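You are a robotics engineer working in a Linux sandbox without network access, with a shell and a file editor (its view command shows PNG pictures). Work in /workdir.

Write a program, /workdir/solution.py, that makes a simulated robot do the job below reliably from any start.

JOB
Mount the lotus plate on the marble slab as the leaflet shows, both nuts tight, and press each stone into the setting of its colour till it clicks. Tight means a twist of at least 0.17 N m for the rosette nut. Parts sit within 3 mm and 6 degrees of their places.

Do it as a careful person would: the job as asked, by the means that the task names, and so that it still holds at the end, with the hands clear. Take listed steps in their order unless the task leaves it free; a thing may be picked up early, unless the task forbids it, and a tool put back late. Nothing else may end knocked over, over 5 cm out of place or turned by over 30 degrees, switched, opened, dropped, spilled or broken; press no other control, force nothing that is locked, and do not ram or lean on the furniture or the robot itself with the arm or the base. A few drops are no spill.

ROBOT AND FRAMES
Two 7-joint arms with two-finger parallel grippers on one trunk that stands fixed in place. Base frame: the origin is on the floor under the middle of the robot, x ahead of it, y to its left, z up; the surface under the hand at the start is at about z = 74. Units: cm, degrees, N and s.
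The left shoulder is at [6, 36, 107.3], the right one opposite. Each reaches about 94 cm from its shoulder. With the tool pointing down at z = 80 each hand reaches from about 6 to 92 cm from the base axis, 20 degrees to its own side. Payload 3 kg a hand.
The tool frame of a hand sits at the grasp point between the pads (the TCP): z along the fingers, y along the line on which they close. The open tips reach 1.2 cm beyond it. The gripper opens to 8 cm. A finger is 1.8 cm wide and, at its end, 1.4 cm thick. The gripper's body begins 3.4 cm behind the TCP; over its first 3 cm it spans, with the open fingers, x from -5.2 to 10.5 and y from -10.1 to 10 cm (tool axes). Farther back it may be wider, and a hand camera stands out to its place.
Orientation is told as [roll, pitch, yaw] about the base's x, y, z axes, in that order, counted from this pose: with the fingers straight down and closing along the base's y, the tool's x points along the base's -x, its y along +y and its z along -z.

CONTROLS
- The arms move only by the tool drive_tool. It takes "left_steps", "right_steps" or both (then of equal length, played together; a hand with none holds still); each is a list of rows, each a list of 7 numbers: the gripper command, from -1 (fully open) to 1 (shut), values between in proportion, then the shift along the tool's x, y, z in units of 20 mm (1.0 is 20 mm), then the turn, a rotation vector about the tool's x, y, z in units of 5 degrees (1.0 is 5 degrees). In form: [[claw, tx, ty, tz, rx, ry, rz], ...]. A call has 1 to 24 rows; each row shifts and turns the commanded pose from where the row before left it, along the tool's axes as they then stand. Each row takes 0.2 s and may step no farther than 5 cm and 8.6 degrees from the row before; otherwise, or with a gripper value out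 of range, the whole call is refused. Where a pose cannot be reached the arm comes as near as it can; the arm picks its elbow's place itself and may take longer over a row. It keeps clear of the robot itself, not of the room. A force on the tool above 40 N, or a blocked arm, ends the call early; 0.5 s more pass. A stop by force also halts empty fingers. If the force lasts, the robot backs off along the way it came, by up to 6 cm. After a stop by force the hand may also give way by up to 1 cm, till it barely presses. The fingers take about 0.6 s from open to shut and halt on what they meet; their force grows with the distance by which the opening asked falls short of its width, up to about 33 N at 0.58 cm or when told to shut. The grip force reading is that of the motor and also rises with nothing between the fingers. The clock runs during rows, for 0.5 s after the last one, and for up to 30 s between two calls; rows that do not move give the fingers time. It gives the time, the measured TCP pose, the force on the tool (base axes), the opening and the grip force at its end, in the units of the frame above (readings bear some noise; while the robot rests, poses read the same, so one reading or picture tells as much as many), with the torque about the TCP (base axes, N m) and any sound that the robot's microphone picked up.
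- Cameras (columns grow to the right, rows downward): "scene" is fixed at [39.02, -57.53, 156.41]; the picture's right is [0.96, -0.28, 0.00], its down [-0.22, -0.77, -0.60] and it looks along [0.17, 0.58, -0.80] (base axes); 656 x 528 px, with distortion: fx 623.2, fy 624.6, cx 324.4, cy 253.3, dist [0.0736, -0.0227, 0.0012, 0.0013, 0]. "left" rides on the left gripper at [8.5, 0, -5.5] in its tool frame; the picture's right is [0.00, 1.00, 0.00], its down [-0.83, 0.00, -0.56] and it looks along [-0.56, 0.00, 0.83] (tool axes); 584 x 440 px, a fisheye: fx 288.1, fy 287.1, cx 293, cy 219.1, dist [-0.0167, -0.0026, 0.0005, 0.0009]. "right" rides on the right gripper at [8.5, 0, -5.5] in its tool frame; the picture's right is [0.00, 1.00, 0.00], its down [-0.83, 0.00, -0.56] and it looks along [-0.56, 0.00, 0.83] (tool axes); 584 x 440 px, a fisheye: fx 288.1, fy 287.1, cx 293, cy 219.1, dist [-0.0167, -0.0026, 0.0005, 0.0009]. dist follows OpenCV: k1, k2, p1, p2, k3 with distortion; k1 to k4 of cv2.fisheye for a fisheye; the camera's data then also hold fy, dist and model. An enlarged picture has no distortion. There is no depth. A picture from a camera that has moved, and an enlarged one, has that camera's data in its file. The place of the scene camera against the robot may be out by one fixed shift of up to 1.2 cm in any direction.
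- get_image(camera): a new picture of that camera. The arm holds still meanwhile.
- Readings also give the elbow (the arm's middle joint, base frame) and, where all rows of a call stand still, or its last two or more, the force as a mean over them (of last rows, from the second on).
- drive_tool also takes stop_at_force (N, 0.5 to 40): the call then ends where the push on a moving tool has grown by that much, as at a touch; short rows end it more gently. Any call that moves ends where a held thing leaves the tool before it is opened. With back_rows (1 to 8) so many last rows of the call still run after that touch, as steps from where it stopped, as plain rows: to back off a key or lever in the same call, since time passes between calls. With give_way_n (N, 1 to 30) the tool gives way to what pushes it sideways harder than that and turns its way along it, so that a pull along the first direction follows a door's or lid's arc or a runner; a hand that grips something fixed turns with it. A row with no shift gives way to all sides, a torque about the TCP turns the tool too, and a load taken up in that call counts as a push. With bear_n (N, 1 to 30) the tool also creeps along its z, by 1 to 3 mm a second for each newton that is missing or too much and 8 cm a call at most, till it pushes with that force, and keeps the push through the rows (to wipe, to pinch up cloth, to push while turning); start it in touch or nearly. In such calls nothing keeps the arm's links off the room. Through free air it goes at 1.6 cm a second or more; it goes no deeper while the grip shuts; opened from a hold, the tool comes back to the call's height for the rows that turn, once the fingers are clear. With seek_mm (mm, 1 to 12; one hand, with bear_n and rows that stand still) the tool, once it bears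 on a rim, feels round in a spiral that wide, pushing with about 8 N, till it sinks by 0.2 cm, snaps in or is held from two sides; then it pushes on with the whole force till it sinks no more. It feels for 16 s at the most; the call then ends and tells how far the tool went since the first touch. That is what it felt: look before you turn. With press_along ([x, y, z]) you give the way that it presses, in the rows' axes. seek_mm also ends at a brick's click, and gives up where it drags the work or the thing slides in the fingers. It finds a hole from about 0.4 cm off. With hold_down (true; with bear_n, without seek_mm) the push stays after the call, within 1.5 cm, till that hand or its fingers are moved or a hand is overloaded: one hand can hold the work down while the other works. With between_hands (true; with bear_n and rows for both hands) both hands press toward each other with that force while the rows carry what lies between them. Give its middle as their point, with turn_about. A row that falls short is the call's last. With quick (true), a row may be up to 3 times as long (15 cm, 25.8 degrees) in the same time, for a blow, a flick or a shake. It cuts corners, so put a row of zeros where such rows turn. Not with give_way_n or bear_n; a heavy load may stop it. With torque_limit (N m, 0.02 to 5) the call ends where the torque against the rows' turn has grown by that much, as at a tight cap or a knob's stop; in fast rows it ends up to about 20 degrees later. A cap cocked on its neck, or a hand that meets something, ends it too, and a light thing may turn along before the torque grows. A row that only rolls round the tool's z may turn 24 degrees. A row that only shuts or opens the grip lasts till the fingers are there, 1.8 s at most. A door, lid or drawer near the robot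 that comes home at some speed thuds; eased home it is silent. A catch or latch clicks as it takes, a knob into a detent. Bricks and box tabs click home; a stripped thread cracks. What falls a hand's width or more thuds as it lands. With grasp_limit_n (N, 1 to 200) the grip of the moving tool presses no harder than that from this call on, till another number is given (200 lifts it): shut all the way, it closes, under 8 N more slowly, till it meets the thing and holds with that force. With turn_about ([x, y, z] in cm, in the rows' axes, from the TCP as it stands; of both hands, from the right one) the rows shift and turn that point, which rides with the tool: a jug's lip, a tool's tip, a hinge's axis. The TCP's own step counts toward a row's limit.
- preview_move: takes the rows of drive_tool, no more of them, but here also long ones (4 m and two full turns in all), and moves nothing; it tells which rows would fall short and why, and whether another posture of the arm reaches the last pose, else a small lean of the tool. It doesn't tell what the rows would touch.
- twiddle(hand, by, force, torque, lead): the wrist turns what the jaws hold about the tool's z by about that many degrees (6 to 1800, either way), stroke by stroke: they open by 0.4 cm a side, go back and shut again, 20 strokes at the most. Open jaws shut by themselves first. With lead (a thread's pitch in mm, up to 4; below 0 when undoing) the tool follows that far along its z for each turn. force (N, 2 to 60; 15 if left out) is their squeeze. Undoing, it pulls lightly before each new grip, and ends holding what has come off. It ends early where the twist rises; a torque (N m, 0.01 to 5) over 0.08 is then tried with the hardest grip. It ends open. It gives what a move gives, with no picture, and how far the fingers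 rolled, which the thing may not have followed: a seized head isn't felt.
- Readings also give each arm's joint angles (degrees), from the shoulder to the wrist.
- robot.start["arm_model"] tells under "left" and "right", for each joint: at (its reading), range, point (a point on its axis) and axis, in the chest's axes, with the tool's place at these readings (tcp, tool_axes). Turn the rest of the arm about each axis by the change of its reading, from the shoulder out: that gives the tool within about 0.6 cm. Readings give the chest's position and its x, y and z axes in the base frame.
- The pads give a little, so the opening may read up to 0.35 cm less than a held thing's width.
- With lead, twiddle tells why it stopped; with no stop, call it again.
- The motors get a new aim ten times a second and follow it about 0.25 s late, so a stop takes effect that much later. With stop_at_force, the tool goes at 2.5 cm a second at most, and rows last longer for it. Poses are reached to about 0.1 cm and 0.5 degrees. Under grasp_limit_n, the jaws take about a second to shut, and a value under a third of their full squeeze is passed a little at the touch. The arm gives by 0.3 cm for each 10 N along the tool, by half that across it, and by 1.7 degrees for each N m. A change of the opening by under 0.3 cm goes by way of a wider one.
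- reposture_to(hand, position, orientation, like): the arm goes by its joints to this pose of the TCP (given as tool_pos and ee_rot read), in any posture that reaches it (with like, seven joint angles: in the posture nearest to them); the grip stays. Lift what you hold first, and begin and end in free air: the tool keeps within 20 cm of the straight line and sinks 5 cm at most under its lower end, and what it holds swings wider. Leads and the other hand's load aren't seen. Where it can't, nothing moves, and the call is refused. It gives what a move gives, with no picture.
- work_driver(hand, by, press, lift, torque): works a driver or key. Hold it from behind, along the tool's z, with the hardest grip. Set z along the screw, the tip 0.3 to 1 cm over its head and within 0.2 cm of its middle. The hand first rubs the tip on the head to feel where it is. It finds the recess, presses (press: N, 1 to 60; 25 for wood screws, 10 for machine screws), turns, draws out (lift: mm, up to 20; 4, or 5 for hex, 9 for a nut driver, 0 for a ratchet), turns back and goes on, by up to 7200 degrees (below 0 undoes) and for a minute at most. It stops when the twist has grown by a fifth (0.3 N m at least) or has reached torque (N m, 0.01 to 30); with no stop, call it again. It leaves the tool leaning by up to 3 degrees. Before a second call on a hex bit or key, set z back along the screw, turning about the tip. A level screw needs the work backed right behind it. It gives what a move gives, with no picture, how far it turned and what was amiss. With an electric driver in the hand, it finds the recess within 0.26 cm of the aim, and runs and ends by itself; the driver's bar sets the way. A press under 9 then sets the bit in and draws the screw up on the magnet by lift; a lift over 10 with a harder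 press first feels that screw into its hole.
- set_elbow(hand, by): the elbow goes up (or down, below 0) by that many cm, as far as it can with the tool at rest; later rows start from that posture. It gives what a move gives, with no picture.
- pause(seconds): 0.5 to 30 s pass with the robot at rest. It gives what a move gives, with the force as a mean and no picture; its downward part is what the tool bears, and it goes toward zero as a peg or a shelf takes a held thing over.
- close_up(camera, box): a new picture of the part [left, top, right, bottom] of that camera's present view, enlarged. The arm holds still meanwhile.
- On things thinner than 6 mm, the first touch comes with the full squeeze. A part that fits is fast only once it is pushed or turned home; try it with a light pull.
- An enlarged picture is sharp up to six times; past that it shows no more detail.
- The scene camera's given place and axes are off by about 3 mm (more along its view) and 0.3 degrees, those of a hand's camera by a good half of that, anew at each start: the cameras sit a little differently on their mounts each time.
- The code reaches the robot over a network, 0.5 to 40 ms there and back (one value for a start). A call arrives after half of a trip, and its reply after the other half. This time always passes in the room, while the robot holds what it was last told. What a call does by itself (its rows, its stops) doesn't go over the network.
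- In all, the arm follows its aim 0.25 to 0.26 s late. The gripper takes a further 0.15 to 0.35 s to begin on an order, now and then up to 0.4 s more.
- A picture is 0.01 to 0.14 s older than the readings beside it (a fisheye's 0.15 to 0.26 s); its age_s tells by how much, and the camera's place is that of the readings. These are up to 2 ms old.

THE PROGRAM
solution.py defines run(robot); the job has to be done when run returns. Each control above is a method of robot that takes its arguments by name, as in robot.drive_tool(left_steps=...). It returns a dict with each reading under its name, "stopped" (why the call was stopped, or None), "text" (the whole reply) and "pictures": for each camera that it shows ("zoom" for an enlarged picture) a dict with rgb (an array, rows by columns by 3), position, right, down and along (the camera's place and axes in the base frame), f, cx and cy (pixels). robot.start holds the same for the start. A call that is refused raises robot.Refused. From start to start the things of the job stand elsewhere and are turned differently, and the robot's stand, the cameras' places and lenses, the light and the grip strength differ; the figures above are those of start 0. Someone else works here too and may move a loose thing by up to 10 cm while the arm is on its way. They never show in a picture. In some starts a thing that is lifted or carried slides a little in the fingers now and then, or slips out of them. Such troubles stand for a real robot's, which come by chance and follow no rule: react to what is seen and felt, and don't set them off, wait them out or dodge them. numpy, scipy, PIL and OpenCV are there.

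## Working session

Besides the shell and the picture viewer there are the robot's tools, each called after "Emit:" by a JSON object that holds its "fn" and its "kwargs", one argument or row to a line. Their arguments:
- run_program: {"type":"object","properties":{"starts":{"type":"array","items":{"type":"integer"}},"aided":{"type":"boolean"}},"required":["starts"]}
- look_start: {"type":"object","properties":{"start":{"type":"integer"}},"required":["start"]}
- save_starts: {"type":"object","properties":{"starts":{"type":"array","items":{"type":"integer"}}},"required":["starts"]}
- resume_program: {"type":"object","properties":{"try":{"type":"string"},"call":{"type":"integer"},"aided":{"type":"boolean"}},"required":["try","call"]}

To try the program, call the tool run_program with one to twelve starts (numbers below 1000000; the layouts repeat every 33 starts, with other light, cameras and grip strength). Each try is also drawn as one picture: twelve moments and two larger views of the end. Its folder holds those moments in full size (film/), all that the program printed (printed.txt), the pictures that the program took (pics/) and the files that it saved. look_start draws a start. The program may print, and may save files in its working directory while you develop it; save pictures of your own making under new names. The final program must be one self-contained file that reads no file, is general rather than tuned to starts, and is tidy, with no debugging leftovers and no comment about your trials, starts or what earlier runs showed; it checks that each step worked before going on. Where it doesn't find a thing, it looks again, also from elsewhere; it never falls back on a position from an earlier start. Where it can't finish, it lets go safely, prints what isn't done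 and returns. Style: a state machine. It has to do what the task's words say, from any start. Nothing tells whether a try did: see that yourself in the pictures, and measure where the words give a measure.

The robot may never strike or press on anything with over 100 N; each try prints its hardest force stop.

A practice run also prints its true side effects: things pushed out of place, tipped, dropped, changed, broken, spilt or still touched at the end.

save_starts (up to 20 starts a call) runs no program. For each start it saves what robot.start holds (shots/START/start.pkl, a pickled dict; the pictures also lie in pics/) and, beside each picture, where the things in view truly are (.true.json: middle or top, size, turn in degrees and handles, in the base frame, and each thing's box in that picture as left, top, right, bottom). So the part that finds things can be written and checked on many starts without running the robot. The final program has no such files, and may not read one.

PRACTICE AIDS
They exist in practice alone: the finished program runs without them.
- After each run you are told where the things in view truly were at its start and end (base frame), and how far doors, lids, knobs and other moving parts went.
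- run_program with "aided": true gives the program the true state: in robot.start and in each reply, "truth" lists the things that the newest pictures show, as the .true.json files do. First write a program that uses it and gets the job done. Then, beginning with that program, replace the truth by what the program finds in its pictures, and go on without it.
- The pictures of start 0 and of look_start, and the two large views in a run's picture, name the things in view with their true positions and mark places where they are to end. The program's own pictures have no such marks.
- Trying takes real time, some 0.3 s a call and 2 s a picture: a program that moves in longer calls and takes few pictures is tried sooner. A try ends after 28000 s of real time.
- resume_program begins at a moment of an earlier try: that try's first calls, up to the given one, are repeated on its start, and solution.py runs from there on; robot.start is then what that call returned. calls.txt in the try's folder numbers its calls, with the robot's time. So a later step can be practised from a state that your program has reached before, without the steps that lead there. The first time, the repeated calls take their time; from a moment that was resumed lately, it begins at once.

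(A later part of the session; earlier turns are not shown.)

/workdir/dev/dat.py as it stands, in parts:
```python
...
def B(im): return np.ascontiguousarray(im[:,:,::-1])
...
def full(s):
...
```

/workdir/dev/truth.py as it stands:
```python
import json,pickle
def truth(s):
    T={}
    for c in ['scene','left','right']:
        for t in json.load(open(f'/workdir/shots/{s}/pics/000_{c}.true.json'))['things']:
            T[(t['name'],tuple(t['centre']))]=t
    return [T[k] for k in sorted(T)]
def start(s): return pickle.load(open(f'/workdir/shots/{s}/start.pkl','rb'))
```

```bash
cd /workdir; cat dev/src/20_find.py dev/src/25_edges.py dev/src/30_shape.py
```

```text
# ---------------------------------------------------------------------------------------------- the large things

class TopView:
    """Pictures laid out on a level plane; each spot is taken from the camera that stood most nearly above it."""

    def __init__(self, pictures, level, step=0.2):
        cameras = np.array([picture.camera.p for picture in pictures])
        aims = np.array([picture.spot(level) for picture in pictures])
        self.step, self.level = step, level
        self.corner = aims[:, :2].min(0) - 24
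        self.x, self.y = np.meshgrid(*(np.arange(low, high + 24, step) for low, high in zip(self.corner, aims.max(0))),
                                     indexing="ij")
        points = np.stack([self.x, self.y, np.full_like(self.x, level)], -1)
        self.rgb = np.zeros(points.shape, np.float32)
        nearest = np.full(self.x.shape, np.inf)
        for picture, camera in zip(pictures, cameras):
            pixels = picture.pixels(points)
            distance = np.where(picture.shows(pixels), np.linalg.norm(points - camera, axis=-1), np.inf)
            self.rgb[distance < nearest] = picture.sample(picture.balanced(1.0), pixels)[distance < nearest]
            nearest = np.minimum(nearest, distance)
        self.seen = np.isfinite(nearest)

    def match(self, layers, yaws):
        """The level pose that best fits layers of (map, points on the thing, their weights), and its score."""
        half = int(max(np.linalg.norm(points, axis=1).max() for _, points, _ in layers) / self.step) + 2
        best = None, -np.inf
        for yaw in yaws:
            score = 0
            for image, points, weights in layers:
                kernel = np.zeros((2 * half + 1,) * 2, np.float32)
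                cells = np.round(points @ turn(yaw)[:2, :2].T / self.step).astype(int) + half
                np.add.at(kernel, tuple(cells.T), weights)
                score = score + cv2.filter2D(np.float32(image * self.seen), -1, kernel, borderType=cv2.BORDER_CONSTANT)
            cell = np.unravel_index(score.argmax(), score.shape)
            if score[cell] > best[1]:
                best = Pose([self.x[cell], self.y[cell], self.level], turn(yaw)), score[cell]
        return best


def rectangle(width, height, spacing=0.5):
    """Points on the outline of a rectangle about the origin, and their outward normals."""
    points, normals = [], []
    for normal, depth, length in (((1, 0), width, height), ((-1, 0), width, height), ((0, 1), height, width), ((0, -1), height, width)):
        along = np.linspace(-1, 1, max(int(length / spacing), 2))[:, None] * (length / 2 - 0.3)
        points.append(np.multiply(normal, depth / 2) + along * normal[::-1])
        normals.append(np.tile(normal, (len(along), 1)))
    return np.vstack(points), np.vstack(normals).astype(float)


def circle(centre, radius, count):
    normals = np.column_stack([f(np.arange(count) * 2 * np.pi / count) for f in (np.cos, np.sin)])
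    return centre + radius * normals, normals


def bands(outline, *offsets_and_weights):
    """Template points at some offsets from an outline."""
    points, normals = outline
    return (np.vstack([points + offset * normals for offset, _ in offsets_and_weights]),
            np.repeat([weight / len(points) for _, weight in offsets_and_weights], len(points)))


def warmth(rgb):
    return (rgb[..., 0] - rgb[..., 2]) / (rgb[..., 0] + rgb[..., 2] + 0.1)


def find_board(pictures):
    """The board, by the thin wooden band round it."""
    view = TopView(pictures, BOARD_Z)
    wood = np.clip(warmth(view.rgb) / 0.25, 0, 1)
    pose, score = view.match([(wood, *bands(rectangle(*BOARD_SIZE[:2]), (-0.45, 1), (-1.5, -0.7), (0.7, -0.3)))], range(-12, 13))
    return pose if score > 0.35 else None


def find_leaflet(pictures, board):
    """The foot of the leaflet: where the dark mat beyond the board gives way to white paper."""
    view = TopView(pictures, TABLE_Z, 0.1)
    beyond = board.local(np.stack([view.x, view.y, view.x], -1))[..., 0] - BOARD_SIZE[0] / 2
    pale = ndimage.gaussian_filter(np.log(view.rgb[..., 0] + 0.05) - 2 * np.maximum(warmth(view.rgb) - 0.25, 0), 1)
    rise = np.clip(np.roll(pale, -2, 0) - np.roll(pale, 2, 0), 0, 1) * (beyond > 1.0) * ndimage.binary_erosion(view.seen, iterations=5)
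    line = np.column_stack([np.zeros(85), np.linspace(-21, 21, 85)])
    pose, score = view.match([(rise, line, np.full(85, 1 / 85))], np.arange(-10, 10.1, 0.5))
    return pose if score > 0.35 else None


def find_slab(pictures, leaflet):
    """The slab, by its pale top and the label on it."""
    view = TopView(pictures, BOARD_Z + SLAB_SIZE[2], 0.25)
    pale = np.clip((view.rgb.min(-1) - 1.0) / 0.4, 0, 1) * (view.x < leaflet.p[0])
    outline = bands(rectangle(*SLAB_SIZE[:2]), (-4.0, 0.3), (-0.6, 0.7), (0.6, -0.7))
    pose, score = view.match([(pale, *outline)], range(0, 180, 3))
    label = bands(rectangle(*LABEL_SIZE), (-0.3, 1))[0] + [0, LABEL_Y]

    def brass_on_label(slab):
        return np.mean(warmth(view.rgb)[tuple(((slab(np.c_[label, 0 * label[:, 0]])[:, :2] - view.corner) / view.step).round().astype(int).T)])

    return max((pose, pose @ Pose(R=turn(180))), key=brass_on_label) if score > 0.4 else None


def board_colour(pictures, board):
    """The colour of the board's bare top in one camera's pictures."""
    points = board(grid(np.linspace(-14, 14, 29), np.linspace(-30, 30, 61), [0]))[:, None]
    colours = np.vstack([picture.sample(picture.rgb, picture.pixels(points))[picture.shows(picture.pixels(points))]
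                         for picture in pictures]).astype(float)
    brightness = colours.mean(1)
    typical = np.percentile(brightness, 35)
    return np.median(colours[(brightness > 0.8 * typical) & (brightness < 1.25 * typical)], axis=0)


# ---------------------------------------------------------------------------------------------- exact poses from edges

FLAT, BRINK, UPRIGHT = range(3)     # a border of colours; the top of a wall; the flank of a round post


def edges(outline, height, contrast, kind=FLAT):
    """Rows of point, outward normal, the change of colour going outward, and the kind of edge."""
    points, normals = outline
    ones = np.ones((len(points), 1))
    return np.hstack([points, height * ones, normals, 0 * ones, ones * unit(np.array(contrast, float)), kind * ones])


BOARD_EDGES = edges(rectangle(*(BOARD_SIZE[:2] - 1.8), 1.0), 0, (1, 0, -1))
SLAB_EDGES = np.vstack([
    edges(rectangle(*(SLAB_SIZE[:2] - 0.08), 0.8), -0.19, (-1, -1, -1), BRINK),
    edges(rectangle(*LABEL_SIZE, 0.25), 0, (-1, -0.3, 1.3)) + np.r_[0, LABEL_Y, np.zeros(8)],
    *[edges(circle((x, 0), STUD_RADIUS, 24), z, (1, 1, 1), UPRIGHT) for x in (-STUD_X, STUD_X) for z in (0.5, 0.7, 0.9, 1.1)]])
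ABSORBS = dict(red=(0, 1, 1), teal=(1, 0, 0), black=(1, 1, 1), yellow=(0, 0, 1), green=(2, 0, 1),
               pink=(0, 1, 0), orange=(0, 1, 2), purple=(0, 1, 0), blue=(1, 1, 0))


def plate_edges(filled=()):
    """The coloured mouths of the empty settings."""
    return np.vstack([edges(circle(SETTINGS[name], 1.345 if name == "red" else 0.85, 32), 1.46 if name == "red" else 0.69, lacks)
                      for name, lacks in ABSORBS.items() if name not in filled])


def fit_edges(model, pose, pictures, reach, firmness=0.0, calibrate=False):
    """Moves the pose till the model's edges lie on those of the pictures; returns it and the share that fits.

    Edges are sought up to `reach` from where they are expected. `firmness` holds each of the six freedoms
    to the pose given. With `calibrate` the mount of the pictures' camera is found as well.
    """
    points, normals, contrast, kind = model[:, :3], model[:, 3:6], model[:, 6:9], model[:, 9]
    tangents = np.where(kind[:, None] == UPRIGHT, UP, np.cross(normals, UP))
    offsets = np.linspace(-1, 1, 41)
    step = np.r_[np.zeros(6), pictures[0].mount if calibrate else []]
    firmness = np.r_[np.broadcast_to(firmness, 6), [8, 8, 3, 8, 8, 8] if calibrate else []]

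    def cameras(step):
        return [picture.told.nudged(step[6:] if calibrate else picture.mount) for picture in pictures]

    def misses(step):
        placed = pose.nudged(step[:6])(points)
        return np.concatenate([((picture.pixels(placed[used], camera) - marks) * across).sum(-1)
                               for picture, camera, (used, marks, across) in zip(pictures, cameras(step), found)])

    for span in np.geomspace(reach, 0.1, 4):
        now, found = pose.nudged(step[:6]), []
        for picture, camera in zip(pictures, cameras(step)):
            pixels = picture.pixels(now(points[:, None] + span * offsets[:, None] * normals[:, None]), camera)
            slope = (np.gradient(picture.sample(picture.balanced(0.9), pixels), axis=1) * contrast[:, None]).sum(-1)
            peak = slope.argmax(1)
            sight = now.local(camera.p) - points
            facing = (normals * unit(sight * [1, 1, 0])).sum(-1)
            flank = (np.abs(facing) < 0.13) & (angle_between(sight, UP) > 15)
            used = picture.shows(pixels).all(1) & np.choose(kind.astype(int), [True, facing < 0, flank])
            weights = np.maximum(slope - 0.7 * slope.max(1, keepdims=True), 1e-9) * (np.abs(np.arange(41) - peak[:, None]) < 9)
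            marks = (pixels * weights[..., None]).sum(1) / weights.sum(1, keepdims=True)
            along = picture.pixels(now(points + 0.01 * tangents), camera) - pixels[:, 20]
            found.append((used, marks[used], unit(along[used, ::-1] * [1, -1])))
        if sum(used.sum() for used, _, _ in found) < 15:
            return pose, 0.0
        scale = 0.3 + 3 * span

        def residuals(step):
            miss = misses(step)
            return np.r_[np.sign(miss) * scale * np.sqrt(np.log1p((miss / scale) ** 2)), firmness * step, 1e-3 * step]

        step = least_squares(residuals, step, x_scale=np.tile([0.1, 0.1, 0.1, 1, 1, 1], len(step) // 6), max_nfev=40).x
    if calibrate:
        pictures[0].mount[:] = step[6:]
    return pose.nudged(step[:6]), np.mean(np.abs(misses(step)) < 0.8)


LEVEL = (0, 0, 1e3, 1e3, 1e3, 0)    # firmness that keeps a thing on its plane


def fit_resting(model, pose, pictures, reach, planes, calibrate=False):
    """Like fit_edges, but a thing found to lie on one of the planes is then measured as lying exactly on it."""
    pose, share = fit_edges(model, pose, pictures, reach, (0, 0, 1, 0.3, 0.3, 0), calibrate)
    for plane in planes:
        local = plane.inverse() @ pose
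        if abs(local.p[2]) < 0.25 and angle_between(local.axis, UP) < 1.2:
            return fit_edges(model, plane @ Pose(local.p * [1, 1, 0], turn(local.yaw)), pictures, 0.2, LEVEL, calibrate)
    return pose, share


# ---------------------------------------------------------------------------------------------- nuts and stones

class Shape:
    """A body of revolution about z, its origin halfway up; the profile lists (height, radius, surface up to there)."""

    def __init__(self, profile, grip_top):
        self.profile = profile
        self.height, self.radius = np.array([row[:2] for row in profile]).max(0)
        self.grip_top = grip_top        # the wall that can be gripped ends at this height
        self.rough, self.fine = self.samples(0.36 * self.radius), self.samples(0.1)

    def samples(self, spacing):
        """Points on the surface, their normals scaled by their area, and what surface each is."""
        points, patches, surfaces = [], [], []
        for (h0, r0, _), (h1, r1, surface) in zip([(0, 0, None)] + self.profile, self.profile):
            rings = int(np.hypot(h1 - h0, r1 - r0) / spacing) + 1
            for share in (np.arange(rings) + 0.5) / rings:
                h, r = h0 + share * (h1 - h0), r0 + share * (r1 - r0)
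                count = max(int(2 * np.pi * r / spacing / 1.3), 5)
                xy, out = circle((0, 0), r, count)
                points.append(np.c_[xy, np.full(count, h - self.height / 2)])
                patches.append(np.c_[out * (h1 - h0), np.full(count, r0 - r1)] * 2 * np.pi * r / rings / count)
                surfaces += [surface] * count
        return np.vstack(points), np.vstack(patches), np.array(surfaces)

    def depth(self, axis):
        """How far the body reaches below its origin when its axis points that way."""
        rise = np.asarray(axis)[..., 2:]
        h, r = np.array([row[:2] for row in self.profile]).T
        return (r * np.sqrt(np.maximum(1 - rise ** 2, 0)) - (h - self.height / 2) * rise).max(-1)


def stone_shape(radius, band, ring, height):
    return Shape([(0, radius - 0.1, "brass"), (0.1, radius, "brass"), (band, radius, "brass"), (ring, radius, "gem"),
                  (ring + 0.06, 0.92 * radius, "brass"), (height, 0.53 * radius, "gem"), (height, 0, "gem")], ring)


SHAPES = {name: stone_shape(0.8, 0.8, 1.24, 1.7) for name in STONE_ORDER}
SHAPES["red"] = stone_shape(1.3, 1.6, 2.04, 2.7)
SHAPES["nut"] = Shape([(0, 0.33, "hole"), (0, 1.15, "brass"), (0.1, 1.24, "brass"), (1.15, 1.24, "brass"),
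                       (1.3, 1.1, "brass"), (1.8, 0.12, "brass"), (1.8, 0, "brass")], 1.2)
```

```bash
cd /workdir; cat dev/src/40_world.py dev/src/50_arm.py dev/c1.py
```

```text
# ---------------------------------------------------------------------------------------------- the work place

@dataclass
class World:
    """What is known of the things on the table."""
    board: Pose = None
    leaflet: Pose = None
    slab: Pose = None
    plate: Pose = None
    parts: list = field(default_factory=list)

    def solids(self):
        solids = [Solid(Pose([70, 0, TABLE_Z - 10]), (100, 200, 10), "table")]
        foot = self.leaflet or Pose([84, 0, TABLE_Z])
        solids.append(Solid(foot @ Pose(R=turn(0, LEAFLET_LEAN)) @ Pose([8, 0, 10]), (8, 60, 19.5), "leaflet"))
        if self.board is None:
            return solids + [Solid(Pose([70, 0, TABLE_Z]), (40, 80, 15), "unseen")]
        solids.append(Solid(self.board @ Pose([0, 0, -BOARD_SIZE[2] / 2]), tuple(BOARD_SIZE / 2), "board"))
        for y, half_width, height in ((52.5, 20, 6.5), (55.0, 20, 15.0), (-53.0, 20, 4.5)):
            solids.append(Solid(self.board @ Pose([5, y, -BOARD_SIZE[2]]), (24, half_width, height), "laundry"))
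        if self.slab is not None:
            solids.append(Solid(self.slab @ Pose([0, 0, -SLAB_SIZE[2] / 2]), tuple(SLAB_SIZE / 2), "slab"))
            solids += [post(self.slab, (x, 0), STUD_RADIUS + 0.1, STUD_HEIGHT, "stud") for x in (-STUD_X, STUD_X)]
        if self.plate is not None:
            solids.append(post(self.plate, (0, 0), 10.4, 1.6, "plate"))
        for part in self.parts:
            solids.append(Solid(Pose(part), (1.4,1.4), "part"))
        return solids

    def distance(self, points, skip=()):
        """The distance of each point from the nearest thing, up to 10 cm; things owned by `skip` don't count."""
        flat = points.reshape(-1, 3)
        nearest = np.full(len(flat), 10.0)
        for solid in self.solids():
            if not any(solid.owner is thing or (isinstance(thing, str) and solid.owner == thing) for thing in skip):
                nearest = np.minimum(nearest, solid.distance(flat))
        return nearest.reshape(points.shape[:-1])


# ---------------------------------------------------------------------------------------------- arms

SHOULDER = {"left": np.array([6.0, 36.0, 107.3]), "right": np.array([6.0, -36.0, 107.3])}
MIDDLE_YAW = {"left": -45.0, "right": 45.0}     # of the tool against the arm's bearing, last joint at its middle
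YAW_RANGE = 152.0
WRIST_BACK, WRIST_OFFSET, WRIST_REACH = 21.0, 8.8, 70.8
TIP = 1.22                                      # how far the fingers reach beyond the TCP
PAD_HALF_WIDTH = 0.9


def hand_points(gap, load=()):
    """Points on the hand in the tool's frame, and the room that each must be given."""
    across = np.linspace(-PAD_HALF_WIDTH, PAD_HALF_WIDTH, 5)
    finger = [grid(across, np.linspace(0, 1.4, 4), [TIP])]
    for z, thickness in ((0.6, 1.5), (0.0, 1.7), (-1.0, 2.15), (-2.1, 2.6), (-3.2, 2.6)):
        finger += [grid(across[::2], [0, thickness], [z]), grid(across[::4], [thickness / 2], [z])]
    finger = np.vstack(finger) + [0, gap / 2, 0]
    ring = np.arange(10) * np.pi / 5
    body = np.vstack([
        grid([-2.1, 0, 2.1], np.linspace(-10.3, 10.3, 13), [-3.4]),
        grid([-3.1, 3.1], np.linspace(-10.3, 10.3, 5), [-6.0, -9.5]),
        grid([-5.2], [-1.6, 0, 1.6], [-4.2, -8.2]), grid([-3.0], [-1.6, 1.6], [-4.2]),
        grid([9.4], [-2.3, 0, 2.3], [-4.7]), grid([11.0], [-2.3, 0, 2.3], [-7.0]), grid([5.0, 7.3], [-2.3, 2.3], [-6.0]),
        *[np.column_stack([4.5 * np.cos(ring), 4.5 * np.sin(ring), 0 * ring + z]) for z in (-11.0, -15.0)]])
    load = np.reshape(load, (-1, 3))
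    points = np.vstack([finger, finger * [1, -1, 1], load, body])
    return points, np.r_[np.zeros(2 * len(finger) + len(load)), np.full(len(body), 0.35)]


def wrist_of(side, tool):
    """The middle of the wrist for a pose of the tool."""
    back = tool.p - WRIST_BACK * tool.axis
    home = SHOULDER[side] - back
    return back + WRIST_OFFSET * unit(home - (home * tool.axis).sum(-1, keepdims=True) * tool.axis)


def angles_of(side, tool):
    """Yaw, pitch and roll of the tool, and how far the yaw is from the middle of the last joint's range."""
    roll, pitch, yaw = Rotation.from_matrix(tool.R @ FINGERS_DOWN).as_euler("xyz", degrees=True).T
    out = tool.p - SHOULDER[side]
    middle = np.degrees(np.arctan2(out[..., 1], out[..., 0])) + MIDDLE_YAW[side]
    twist = wrap(yaw - middle)
    return np.stack([middle + twist, pitch, roll], -1), twist


def spare_reach(side, tool):
    """How much farther the arm could stretch; below zero where it cannot take the pose."""
    spare = WRIST_REACH - np.linalg.norm(wrist_of(side, tool) - SHOULDER[side], axis=-1)
    return np.where(np.abs(angles_of(side, tool)[1]) > YAW_RANGE, -1.0, spare)


def glide(side, stops, step, degrees):
    """Poses along straight legs through the stops, with a halt at each corner."""
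    places, angles = [stops[0].p], [angles_of(side, stops[0])[0]]
    for stop in stops[1:]:
        shift, change = stop.p - places[-1], angles_of(side, stop)[0] - angles[-1]
        count = int(max(np.linalg.norm(shift) / step, np.abs(change).sum() / degrees)) + 1
        shares = np.minimum(np.arange(1, count + 1 + (stop is not stops[-1])) / count, 1)[:, None]
        places += list(places[-1] + shares * shift)
        angles += list(angles[-1] + shares * change)
    return Pose(places, hand_turn(*np.array(angles).T))


class Arm:
    """One arm with its gripper and camera."""

    def __init__(self, robot, side, world):
        self.robot, self.side, self.world = robot, side, world
        self.reply = robot.start
        self.opening = 8.0
        self.load = ()
        self.mount, self.grey = np.zeros(6), np.full(3, 85.0)
        self.measured = False
        self.lens = robot.start["pictures"].get(side) or robot.get_image(camera=side)["pictures"][side]
        self.eye = self.pose.inverse() @ camera_pose(self.lens)
        self.rest = Pose([35.0, 1.25 * SHOULDER[side][1], 105.0], FINGERS_DOWN)

    def reading(self, name):
        return np.array(self.reply[f"{self.side}_{name}"], float)

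    @property
    def pose(self):
        return Pose(self.reading("tool_pos"), hand_turn(*self.reading("ee_rot")[::-1]))

    @property
    def gap(self):
        return float(self.reading("finger_gap"))

    def rows(self, path):
        steps = path[:-1].inverse() @ path[1:]
        turns = Rotation.from_matrix(steps.R).as_rotvec(degrees=True)
        return np.column_stack([np.full(len(turns), 1 - self.opening / 4), steps.p / 2, turns / 5]).tolist()

    def play(self, rows, **options):
        """Runs the rows; returns why they were stopped, if they were."""
        for first in range(0, len(rows), 24):
            self.reply = self.robot.drive_tool(**{f"{self.side}_steps": rows[first:first + 24]}, **options)
            if self.reply["stopped"]:
                return self.reply["stopped"]
        return None

    def slide(self, goal, step=2.0, **options):
        return self.play(self.rows(glide(self.side, [self.pose, goal], step, 8.0)), **options)

    def settle(self, goal, within=0.05):
        """Corrects the pose till the tool is measured to be at the goal."""
        for _ in range(5):
            error = self.pose.inverse() @ goal
            if np.linalg.norm(error.p) < within and Rotation.from_matrix(error.R).magnitude() < 0.012:
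                return
            if self.slide(goal):
                raise Setback("the hand was stopped")

    def set_opening(self, opening, **options):
        self.opening = float(np.clip(opening, 0, 8))
        self.play([[1 - self.opening / 4, 0, 0, 0, 0, 0, 0]] * 2, **options)

    def room(self, tools, gap=None, load=None, skip=()):
        """The clearance of the hand, its load and the wrist at each of these poses."""
        gap = max(self.opening, self.gap) if gap is None else gap
        points, margins = hand_points(gap, self.load if load is None else load)
        hand = (self.world.distance(tools(points), skip) - margins).min(-1)
        return np.minimum(hand, self.world.distance(wrist_of(self.side, tools), skip) - 8.0)

    def can_follow(self, stops):
        """Asks the robot whether the arm can go through these poses from where it is."""
        path = glide(self.side, [self.pose] + list(stops), 100.0, 60.0)
        rows = [row for row in self.rows(path) if np.abs(row[1:]).max() > 1e-6]
        return not rows or "fall short" not in self.robot.preview_move(**{f"{self.side}_steps": rows[:24]})["text"]

    def routes(self, start, goal):
        """Lists of stops that lead from start to goal in free air, the low and short ones first."""
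        ends = self.room(Pose([start.p, goal.p], [start.R, goal.R]))
        wanted = min(1.0, ends.min() - 0.15)
        for rise, retreat in ((None, 0), (0, 0), (2.5, 0), (5, 0), (5, 5), (9, 3), (9, 10), (15, 8), (15, 18), (22, 18)):
            stops = [goal]
            if rise is not None:
                level = max(max(start.p[2], goal.p[2]), min(start.p[2], goal.p[2]) + rise)
                stops = [Pose([end.p[0] - retreat * (end.p[0] > 58), end.p[1], level], end.R) for end in (start, goal)] + stops
            path = glide(self.side, [start] + stops, 1.5, 7.0)
            if spare_reach(self.side, path[1:-1]).min(initial=0) >= min(0, spare_reach(self.side, start)) - 0.3 \
                    and self.room(path).min() >= wanted:
                yield stops

    def go(self, goal, then=()):
        """Travels to the goal through free air; returns False, unmoved, where no way leads there and on to `then`."""
        for stops in itertools.islice(self.routes(self.pose, goal), 3):
            if self.can_follow(stops + list(then)):
                stopped = self.play(self.rows(glide(self.side, [self.pose] + stops, 3.0 if len(self.load) else 4.5, 8.0)))
                if stopped:
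                    raise Setback(f"the {self.side} hand was stopped on its way: {stopped}")
                return True
        return False

    def picture(self, target, radius):
        """An enlarged picture of a ball about the target, once the hand has come to rest."""
        self.reply = self.robot.pause(seconds=0.5)
        q = (self.pose @ self.eye).local(target)
        middle = [self.lens["cx"], self.lens["cy"]] + self.lens["f"] * unit(q[:2]) * np.arctan2(np.hypot(*q[:2]), q[2])
        half = max(self.lens["f"] * np.arctan(radius / np.linalg.norm(q)), 48)
        size = np.array(self.lens["rgb"].shape[1::-1]) - 1
        half = min(half, size.min() / 2)
        middle = np.clip(middle, half, size - half)
        box = np.round(np.r_[middle - half, middle + half]).astype(int).tolist()
        return Picture(self.robot.close_up(camera=self.side, box=box)["pictures"]["zoom"], self.mount, self.grey)

    def viewpoints(self, target, distance, off_axis=(10.0, 34.0)):
        """Free poses whose camera has the target in sight, and the directions from the target to the camera."""
        yaw, pitch, off = grid(range(0, 360, 15), (-25, -12, 0, 10, 20, 34, 45), np.radians(off_axis)).T
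        seen_at = self.eye.p + distance * np.column_stack([-np.sin(off), 0 * off, np.cos(off)])
        tools = Pose(target, hand_turn(yaw, pitch)) @ Pose(-seen_at)
        tools = tools[spare_reach(self.side, tools) > 1.0]
        tools = tools[self.room(tools) > 1.2]
        sight = unit(tools(self.eye.p) - target)
        free = self.world.distance(target + sight[:, None] * np.arange(2.0, 9.0)[:, None], ["unseen"]).min(-1, initial=1) > 0.3
        return tools[free], sight[free]

    def effort(self, tools):
        """A rough measure of the way to these poses, with a dislike for awkward ones."""
        angles, twist = angles_of(self.side, tools)
        turning = np.abs(angles - angles_of(self.side, self.pose)[0]).sum(-1)
        awkward = np.maximum(np.abs(twist) - 120, 0) / 30 + np.maximum(4 - spare_reach(self.side, tools), 0) / 4
        return turning / 180 + np.linalg.norm(tools.p - self.pose.p, axis=-1) / 60 + awkward


import pickle, time
def look(arms, arm, target, distance, radius, cost, off_axis=(10.,34.), both=False):
    opts=[]
    for a in (arms.values() if both else [arm]):
        tools, sight = a.viewpoints(np.array(target,float), distance, off_axis)
        if len(tools.p):
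            c=cost(sight,tools)+a.effort(tools)+(a is not arm)*1.0
            opts+=[(c[i],a,tools[i]) for i in np.argsort(c)[:4]]
    opts.sort(key=lambda o:o[0])
    for c,a,t in opts:
        for o in arms.values():
            if o is not a and np.linalg.norm(o.pose.p-o.rest.p)>3:
                if not o.go(o.rest): print('no way to rest',o.side)
        if a.go(t):
            return a,a.picture(np.array(target,float),radius)
        print('refused',a.side,t.p.round(1),angles_of(a.side,t)[0].round())
    print('no view',target); return arm,None
def run(robot):
    W=World(); arms={s:Arm(robot,s,W) for s in('left','right')}; out=[]; T={}
    oc=robot.close_up
    last={}
    class Rec:
        def __getattr__(s,k): return getattr(robot,k)
        def close_up(s,**k):
            o=robot.close_up(**k); last['o']=o
            for t in o.get('truth',[]): T[(t['name'],tuple(t['centre']))]=t
            return o
    for a in arms.values(): a.robot=Rec()
    def keep(tag,a,**k):
        o=last.pop('o',None)
        if o is None: return
        z=dict(o['pictures']['zoom']); z['rgb']=cv2.imencode('.png',z['rgb'])[1]
        out.append(dict(tag=tag,side=a.side,pic=z,tool=(a.pose.p,a.pose.R),**k))
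    t0=time.time()
    top=lambda s,t: angle_between(s,UP)/4+np.abs(np.sin(np.radians(2*t.yaw)))*3
    for side,x,y in(('left',56,18),('left',82,18),('left',82,-6),('right',56,-6),('right',56,-30),('right',82,-30)):
        a,p=look(arms,arms[side],[x,y,75],34,18.3,top,(19.,)); keep('survey',a)
    by=lambda n:[t for t in T.values() if t['name']==n]
    b=by('grey work board')[0]['centre']; W.board=Pose([b[0],b[1],BOARD_Z]); W.leaflet=Pose([b[0]+18.0,0,74])
    s=by('marble slab')[0]; W.slab=Pose([s['centre'][0],s['centre'][1],77.4+(0.5 if s['tilt']>1 else 0)],turn(s['yaw']))
    s=by('lotus plate')[0]; W.plate=Pose([s['centre'][0],s['centre'][1],75.2],turn(s['yaw']))@Pose([0,-1.77,0])
    parts=[t for t in T.values() if 'stone' in t['name'] or 'nut' in t['name']]
    W.parts=[t['centre'] for t in parts]
    a=arms['right']
    def around(a,target,dist,rad,tag,n):
        seen=[]
        for k in range(n):
            pitch,off=((20,22.),(-12,30.),(45,14.),(0,22.))[k]
            def cost(s,t):
                c=np.abs(angles_of(a.side,t)[0][:,1]-pitch)/10
                for R in seen: c=c+np.maximum(0,90-angle_between(t.R[:,:,1],R[:,1]))/15
                return c
            a,p=look(arms,a,target,dist,rad,cost,(off,)); keep(tag,a); seen.append(a.pose.R)
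    around(a,W.slab.p,25,13,'slab',4)
    parts.sort(key=lambda t:t['centre'][1])
    for t in parts:
        c=np.array(t['centre'])
        a,p=look(arms,a,c,17,4,lambda s,t: angle_between(s,UP)/10,both=True); keep('part',a,part=t)
        if p is None: continue
        s0=unit(p.camera.p-c)
        a,p=look(arms,a,c,17,4,lambda s,t: np.abs(angle_between(s,UP)-42)/10+np.maximum(0,35-angle_between(s,s0))/5); keep('part',a,part=t)
    a=arms['left']
    around(a,W.slab.p,25,13,'slab',4)
    around(a,W.plate.p,22,10.5,'plate',3)
    pickle.dump(dict(pics=out,truth=list(T.values())),open('data.pkl','wb'))
    print('done',len(parts),len(out),a.reply['time'],time.time()-t0)
```

```bash
cd /workdir; cat dev/dat.py dev/prep.py dev/col0.py dev/t3.py dev/fake.py dev/lay.py mk.sh; ls dev/cache; ls runs
```

```text
import sys,glob,pickle,cv2,numpy as np
sys.path[:0]=['/workdir','/workdir/dev']
from mont import mont
np.set_printoptions(suppress=True,precision=2,linewidth=200)
def load(s):
    f=sorted(glob.glob(f'/workdir/runs/*_start{s}/data.pkl'))[0]
    d=pickle.load(open(f,'rb'))
    for p in d['pics']: p['pic']['rgb']=cv2.imdecode(p['pic']['rgb'],1)
    return d
def have(): return sorted({int(f.split('start')[1].split('/')[0]) for f in glob.glob('/workdir/runs/*/data.pkl')})
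def B(im): return np.ascontiguousarray(im[:,:,::-1])
import solution as S
from solution import Pose,turn,unit,UP
def pics(d,tag,side=None):
    d.setdefault('mount',{k:np.zeros(6) for k in('left','right')}); d.setdefault('grey',{k:np.full(3,85.) for k in('left','right')})
    return [S.Picture(p['pic'],d['mount'][p['side']],d['grey'][p['side']]) for p in d['pics'] if p['tag']==tag and side in(None,p['side'])]
def by(d,n): return [t for t in d['truth'] if t['name']==n]
def ortho(pic,frame,xr,yr,res,img=None):
    X,Y=np.meshgrid(np.arange(*xr,res),np.arange(*yr,res),indexing='ij')
    px=pic.pixels(frame(np.stack([X,Y,0*X],-1)))
    return pic.sample(pic.rgb if img is None else img,px),pic.shows(px)
def full(s):
    d=load(s); c=pickle.load(open(f'/workdir/dev/cache/{s}.pkl','rb'))
    for k,v in c.items(): d[k]=Pose(*v) if isinstance(v,tuple) else v
    d['parts']=[]
    raw=[p for p in d['pics'] if p['tag']=='part']; P=pics(d,'part')
    for i in range(0,len(raw),2):
        t=raw[i]['part']; d['parts'].append((t['name'].split()[0].replace('rosette','nut'),t,P[i:i+2]))
    return d
from dat import *
for s in have():
    d=load(s); P=pics(d,'survey'); tb,tl,ts,tp=[by(d,n)[0] for n in('grey work board','plaque leaflet','marble slab','lotus plate')]
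    b=Pose([*tb['centre'][:2],75.2])
    for k in d['grey']: d['grey'][k][:]=S.board_colour(pics(d,'survey',k),b)
    sl=Pose([*ts['centre'][:2],77.4],turn(ts['yaw'])); sl,q=S.fit_edges(S.SLAB_EDGES,sl,P,0.9,[0,0,10,1,1,0]); R={}
    for k in d['grey']:
        R[k],q2=S.fit_resting(S.SLAB_EDGES,sl,pics(d,'slab',k),0.5,[Pose([0,0,77.4])],calibrate=True)
    print(s,round(q2,2),R['left'].p-R['right'].p,(R['left'].yaw-R['right'].yaw).round(2),R['left'].p-ts['centre'],R['left'].axis[:2]*57.3,*d['mount'].values())
    pl=Pose([*tp['centre'][:2],75.2],turn(tp['yaw']))@Pose([0,-1.77,0]); l=Pose([*tl['centre'][:2],74],turn(tl['yaw']+90))@Pose([-9.6,0,0])
    pickle.dump(dict(board=(b.p,b.R),leaflet=(l.p,l.R),plate=(pl.p,pl.R),slab=(R['left'].p,R['left'].R),mount=d['mount'],grey=d['grey']),open(f'cache/{s}.pkl','wb'))
from dat import *
rng=np.random.default_rng(0)
def feat(b):
    x=np.log(b+0.12); return np.stack([x[...,0]-x[...,1],x[...,2]-x[...,1],x.mean(-1)],-1)
def rest(kind,t):
    c=np.array(t['centre'],float); h=S.SHAPES[kind].height/2; c[2]=(74 if c[2]-h<74.6 else 75.2)+h; return Pose(c)
def collect(d,poses,X,strict):
    for (kind,t,P),pose in zip(d['parts'],poses):
        if pose is None: continue
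        pts,pat,sur=S.SHAPES[kind].fine
        for p in P:
            v=unit(pose.local(p.camera.p)); w=pat@v; c=w/np.linalg.norm(pat,axis=1)
            ok=c>strict
            if kind!='nut':
                sh=S.SHAPES[kind]; h=pts[:,2]+sh.height/2; m=0.1 if strict>0.3 else 0.03
                ok&=(np.abs(h-sh.profile[2][0])>m)
                if strict>0.3: ok&=(np.abs(h-sh.grip_top-0.03)>m)
            px=p.pixels(pose(pts)); f=feat(p.sample(p.balanced(0.8),px[:,None])[:,0])
            for s in('brass','gem','hole'):
                i=np.flatnonzero(ok&(sur==s))
                if len(i):
                    n=int(w[i].sum()*120)+1; X.setdefault(kind if s=='gem' else s,[]).append(f[rng.choice(i,n,p=w[i]/w[i].sum())])
def background(d,X,moved=()):
    b=d['board'].p; things=[(np.array(t['centre']),np.hypot(S.SHAPES[k].radius,S.SHAPES[k].height/2)+0.2) for k,t,_ in d['parts']]
    things+=[(d['plate']([*xy,0.8]),1.9 if k in('red','teal') else 1.1) for k,xy in S.SETTINGS.items()]+[(d['plate']([0,9,0.2]),1.5)]
    things+=[(d['slab']([x,-8.35,0]),1.2) for x in np.linspace(-3.3,3.3,8)]
    for tag,n in(('survey',3000),('part',700),('slab',500),('plate',700)):
        for p in pics(d,tag):
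            px=rng.uniform(0,583,(n,2)); px=px[px[:,1]<540]
            if tag=='part': px=np.vstack([px,rng.normal((292,310),75,(n,2)).clip(0,583)])
            ray=unit(np.c_[(px-p.centre)/p.focal,np.ones(len(px))]@p.camera.R.T); o=p.camera.p
            g=o+ray*((75.2-o[2])/ray[:,2:]); ok=(np.abs(g[:,1]-b[1])<32.3)&(g[:,0]>38)&(g[:,0]<d['leaflet'].p[0]+0.8)
            for c,r in things: ok&=np.linalg.norm(np.cross(c-o,ray),axis=1)>r
            if ok.any(): X.setdefault('ground',[]).append(feat(p.sample(p.balanced(0.8),px[ok,None])[:,0]))
if __name__=='__main__':
    X={}
    for s in have():
        d=full(s)
        if s>=66: collect(d,[rest(k,t) if t['tilt']<1 else None for k,t,_ in d['parts']],X,0.45)
        if s not in(49,62,82): background(d,X)
    X={k:np.vstack(v) for k,v in X.items()}; pickle.dump(X,open('cache/X0.pkl','wb'))
    col=dict(ground=(120,120,120),brass=(30,140,190),red=(0,0,255),teal=(200,200,0),black=(0,0,0),white=(255,180,180),yellow=(0,230,255),green=(0,170,0),pink=(200,120,255),orange=(0,100,255),purple=(200,0,140),blue=(255,40,0))
    im=np.full((800,1800,3),255,np.uint8)
    for k in col:
        x=X[k][rng.choice(len(X[k]),30000 if k=='ground' else 6000 if k=='brass' else 2500)]; print(k,len(X[k]),np.median(X[k],0),X[k].std(0))
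        for a in x:
            cv2.circle(im,(int(400+a[0]*220),int(400-a[1]*220)),1,col[k],-1); cv2.circle(im,(int(1350+a[1]*220),int(350-a[2]*220)),1,col[k],-1)
    cv2.imwrite('../view/a.png',im)
from dat import *
from scipy.optimize import least_squares
from scipy.sparse import lil_matrix
def marks(model,pose,pic,span=0.12):
    points, normals, contrast, drop = model[:, :3], model[:, 3:6], model[:, 6:9], model[:, 9]
    offsets = np.linspace(-1, 1, 41); camera=pic.camera
    pixels = pic.pixels(pose(points[:, None] + span * offsets[:, None] * normals[:, None]))
    slope = (np.gradient(pic.sample(pic.balanced(0.9), pixels), axis=1) * contrast[:, None]).sum(-1)
    peak = slope.argmax(1)
    facing = drop * (normals * (pose.local(camera.p) - points)).sum(-1) > 0
    used = pic.shows(pixels).all(1) & ~facing &(peak>2)&(peak<38)
    weights = np.maximum(slope - 0.85 * slope.max(1, keepdims=True), 1e-9)
    m = (pixels * weights[..., None]).sum(1) / weights.sum(1, keepdims=True)
    along = pic.pixels(pose(points + 0.01 * np.cross(normals, UP))) - pixels[:, 20]
    return used,m[used],unit(along[used, ::-1] * [1, -1])
if __name__=='__main__':
    D=[]
    M=S.SLAB_EDGES; lab=M[:,9]==0
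    for s in have():
        if s<66 or s==82: continue
        d=load(s); ts=by(d,'marble slab')[0]
        sl=Pose([*ts['centre'][:2],77.4],turn(ts['yaw'])); O=[]
        for j,k in enumerate(('left','right')):
            R,q2=S.fit_edges(M,sl,pics(d,'slab',k),0.7,calibrate=True)
            O+=[(j,p,*marks(M,R,p,0.2)) for p in pics(d,'slab',k)]
        D.append((s,sl,O,d))
    names='inx iny ez ly lw lh lz fs cx cy'.split(); G=len(names)
    def one(g,x,sl,O):
        P=M[:,:3].copy(); P[~lab]+=M[~lab,3:6]*[g[0],g[1],0]; P[~lab,2]+=g[2]; P[lab]+=M[lab,3:6]*[g[4],g[5],0]+[0,g[3],g[6]]
        W=sl.nudged(np.r_[x[:2],0,0,0,x[2]])(P); r=[]
        for j,p,u,m,a in O:
            px=p.pixels(W[u],p.told.nudged(x[3+6*j:9+6*j])); px=p.centre+(px-p.centre)*(1+g[7]/100)+g[8:10]
            r.append(((px-m)*a).sum(1))
        return r
    def res(z):
        out=[]
        for i,(s,sl,O,d) in enumerate(D):
            x=z[G+15*i:G+15*i+15]; m=np.concatenate(one(z[:G],x,sl,O))
            out+=[np.sign(m)*0.4*np.sqrt(np.log1p((m/0.4)**2)),x[3:]*np.tile([5,5,2,4,4,4],2)]
        return np.concatenate(out)
    z=np.zeros(G+15*len(D))
    for i,(s,sl,O,d) in enumerate(D): z[G+15*i+3:G+15*i+15]=np.r_[d['mount']['left'],d['mount']['right']]
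    n=[sum(o[2].sum() for o in O)+12 for s,sl,O,d in D]; J=lil_matrix((sum(n),len(z)),dtype=bool); J[:,:G]=1; k=0
    for i,m in enumerate(n): J[k:k+m,G+15*i:G+15*i+15]=1; k+=m
    z=least_squares(res,z,jac_sparsity=J,max_nfev=60,x_scale='jac').x
    print(dict(zip(names,z[:G].round(3).tolist())))
    for i,(s,sl,O,d) in enumerate(D):
        x=z[G+15*i:G+15*i+15]; print(s,x,np.array([np.median(np.abs(r)) for r in one(z[:G],x,sl,O)]))
import numpy as np
from truth import *
from scipy.spatial.transform import Rotation as Rot
R0=np.diag([-1.,1,-1])
class Fake:
    class Refused(Exception): pass
    def __init__(s,n):
        s.start=start(n); s.T=truth(n); s.st={k:v for k,v in s.start.items() if k!='pictures'}; s.st['pictures']={}; s.calls=0
    def pose(s,h): return np.array(s.st[h+'_tool_pos'],float),Rot.from_euler('xyz',s.st[h+'_ee_rot'],degrees=True).as_matrix()@R0
    def drive_tool(s,**k):
        s.calls+=1
        for h in('left','right'):
            rows=k.get(h+'_steps')
            if not rows: continue
            assert len(rows)<=24
            p,R=s.pose(h)
            for r in rows:
                r=np.array(r); assert np.linalg.norm(r[1:4])*2<=5.001 and (np.linalg.norm(r[4:])*5<=8.6 or np.abs(r[1:6]).max()==0),r
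                p=p+R@r[1:4]*2; R=R@Rot.from_rotvec(r[4:]*5,degrees=True).as_matrix(); s.st['time']+=0.2
            s.st=dict(s.st); s.st[h+'_tool_pos']=list(p); s.st[h+'_ee_rot']=list(Rot.from_matrix(R@R0).as_euler('xyz',degrees=True)); s.st[h+'_finger_gap']=4*(1-r[0])
        s.st['stopped']=None; s.st['time']+=0.5
        return s.st
    def preview_move(s,**k): return dict(text='every row is in reach')
    def close_up(s,camera,box):
        p,R=s.pose(camera)
        z=dict(rgb=np.zeros((584,584,3),np.uint8),position=p+R@[8.5,0,-5.5],right=R[:,1],down=R@[-.8267,0,-.5627],along=R@[-.5627,0,.8267],f=1000,cx=292,cy=292)
        return dict(s.st,pictures=dict(zoom=z),truth=s.T)
    def pause(s,seconds): return s.st
from truth import *
import sys
for s in map(int,sys.argv[1:]):
    print('---',s)
    for t in truth(s): print('  ',t['name'],t['centre'],t.get('size'),t.get('yaw'),t.get('tilt'),[k for k in t if k not in('name','centre','size','yaw','tilt','box')])
#!/bin/bash
# mk.sh [extra dev files]: concatenates the sources
cd /workdir; cat dev/src/*.py > solution.py; for f in "$@"; do cat dev/$f.py >> solution.py; done
33.pkl
35.pkl
37.pkl
38.pkl
39.pkl
41.pkl
42.pkl
44.pkl
48.pkl
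49.pkl
50.pkl
58.pkl
60.pkl
62.pkl
66.pkl
70.pkl
71.pkl
72.pkl
73.pkl
76.pkl
77.pkl
82.pkl
87.pkl
89.pkl
97.pkl
98.pkl
X0.pkl
003_start0
004_start0
005_start12
006_start12
007_start12
008_start12
009_start12
010_start12
011_start8
012_start33
012_start41
013_start33
013_start41
014_start35
014_start37
014_start38
014_start39
014_start42
014_start44
014_start48
014_start49
014_start50
014_start58
014_start60
014_start62
015_start66
015_start70
015_start71
015_start72
015_start73
015_start76
015_start77
015_start82
015_start87
015_start89
015_start97
015_start98
```

```bash
cd /workdir; ls start0/pics; python3 dev/lay.py 2>&1 | head -80
```

```text
000_left.json
000_left.png
000_right.json
000_right.png
000_scene.json
000_scene.png
```

View /workdir/start0/pics/000_scene.png

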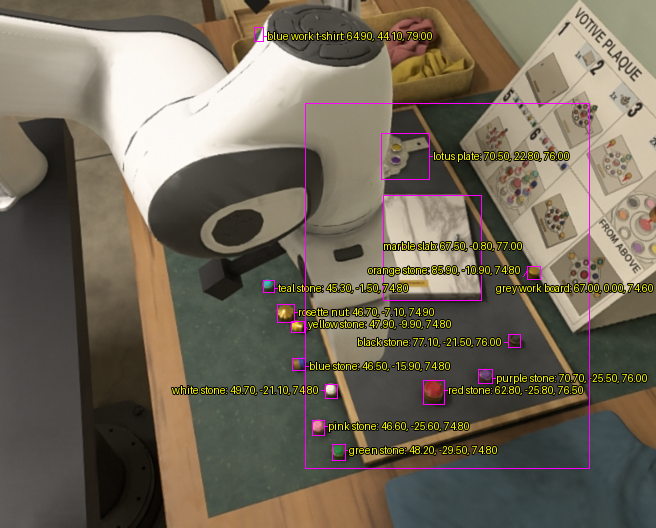

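```bash
cd /workdir/dev; cat mont.py; cat > v1.py <<'E'
from dat import *
d=full(66)
ims=[]
for k,t,P in d['parts']:
    for p in P: ims.append(B(p.rgb[150:450,142:442]))
    print(k,t['centre'],t['tilt'],t['yaw'],t['size'])
rows=[np.hstack(ims[i:i+6]) for i in range(0,len(ims),6)]
cv2.imwrite('../view/a.png',np.vstack(rows))
E
cd ..; ./mk.sh; cd dev; python3 v1.py
```

```text
import sys,cv2,numpy as np
def mont(files,cols,out,scale=1.0,labels=None):
    ims=[cv2.imread(f) if isinstance(f,str) else f for f in files]
    h=max(i.shape[0] for i in ims); w=max(i.shape[1] for i in ims)
    rows=(len(ims)+cols-1)//cols
    M=np.zeros((rows*h,cols*w,3),np.uint8)
    for k,i in enumerate(ims):
        r,c=divmod(k,cols); M[r*h:r*h+i.shape[0],c*w:c*w+i.shape[1]]=i
        if labels: cv2.putText(M,str(labels[k]),(c*w+4,r*h+20),0,0.7,(0,255,255),2)
    if scale!=1: M=cv2.resize(M,None,fx=scale,fy=scale,interpolation=cv2.INTER_AREA if scale<1 else cv2.INTER_CUBIC)
    cv2.imwrite(out,M)
if __name__=='__main__':
    mont(sys.argv[4:],int(sys.argv[2]),sys.argv[1],float(sys.argv[3]))
green [48.2, -29.5, 74.8] 0 -46.0 [1.6, 1.6, 1.7]
red [62.8, -25.8, 76.5] 0 0.0 [2.6, 2.6, 2.7]
pink [46.6, -25.6, 74.8] 0 2.0 [1.6, 1.6, 1.7]
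purple [70.7, -25.5, 76.0] 0 105.0 [1.6, 1.6, 1.7]
black [77.1, -21.5, 76.0] 0 -8.0 [1.6, 1.6, 1.7]
white [49.7, -21.1, 74.8] 0 -170.0 [1.6, 1.6, 1.7]
blue [46.5, -15.9, 74.8] 90 90.0 [1.6, 1.6, 1.7]
orange [85.9, -10.9, 74.8] 180 82.0 [1.6, 1.6, 1.7]
yellow [47.9, -9.9, 74.8] 90 59.0 [1.6, 1.6, 1.7]
nut [46.7, -7.1, 74.9] 0 -29.0 [2.5, 2.6, 1.8]
teal [45.3, -1.5, 74.8] 0 47.0 [1.6, 1.6, 1.7]
nut [44.7, 7.6, 74.9] 0 53.0 [2.5, 2.6, 1.8]
```

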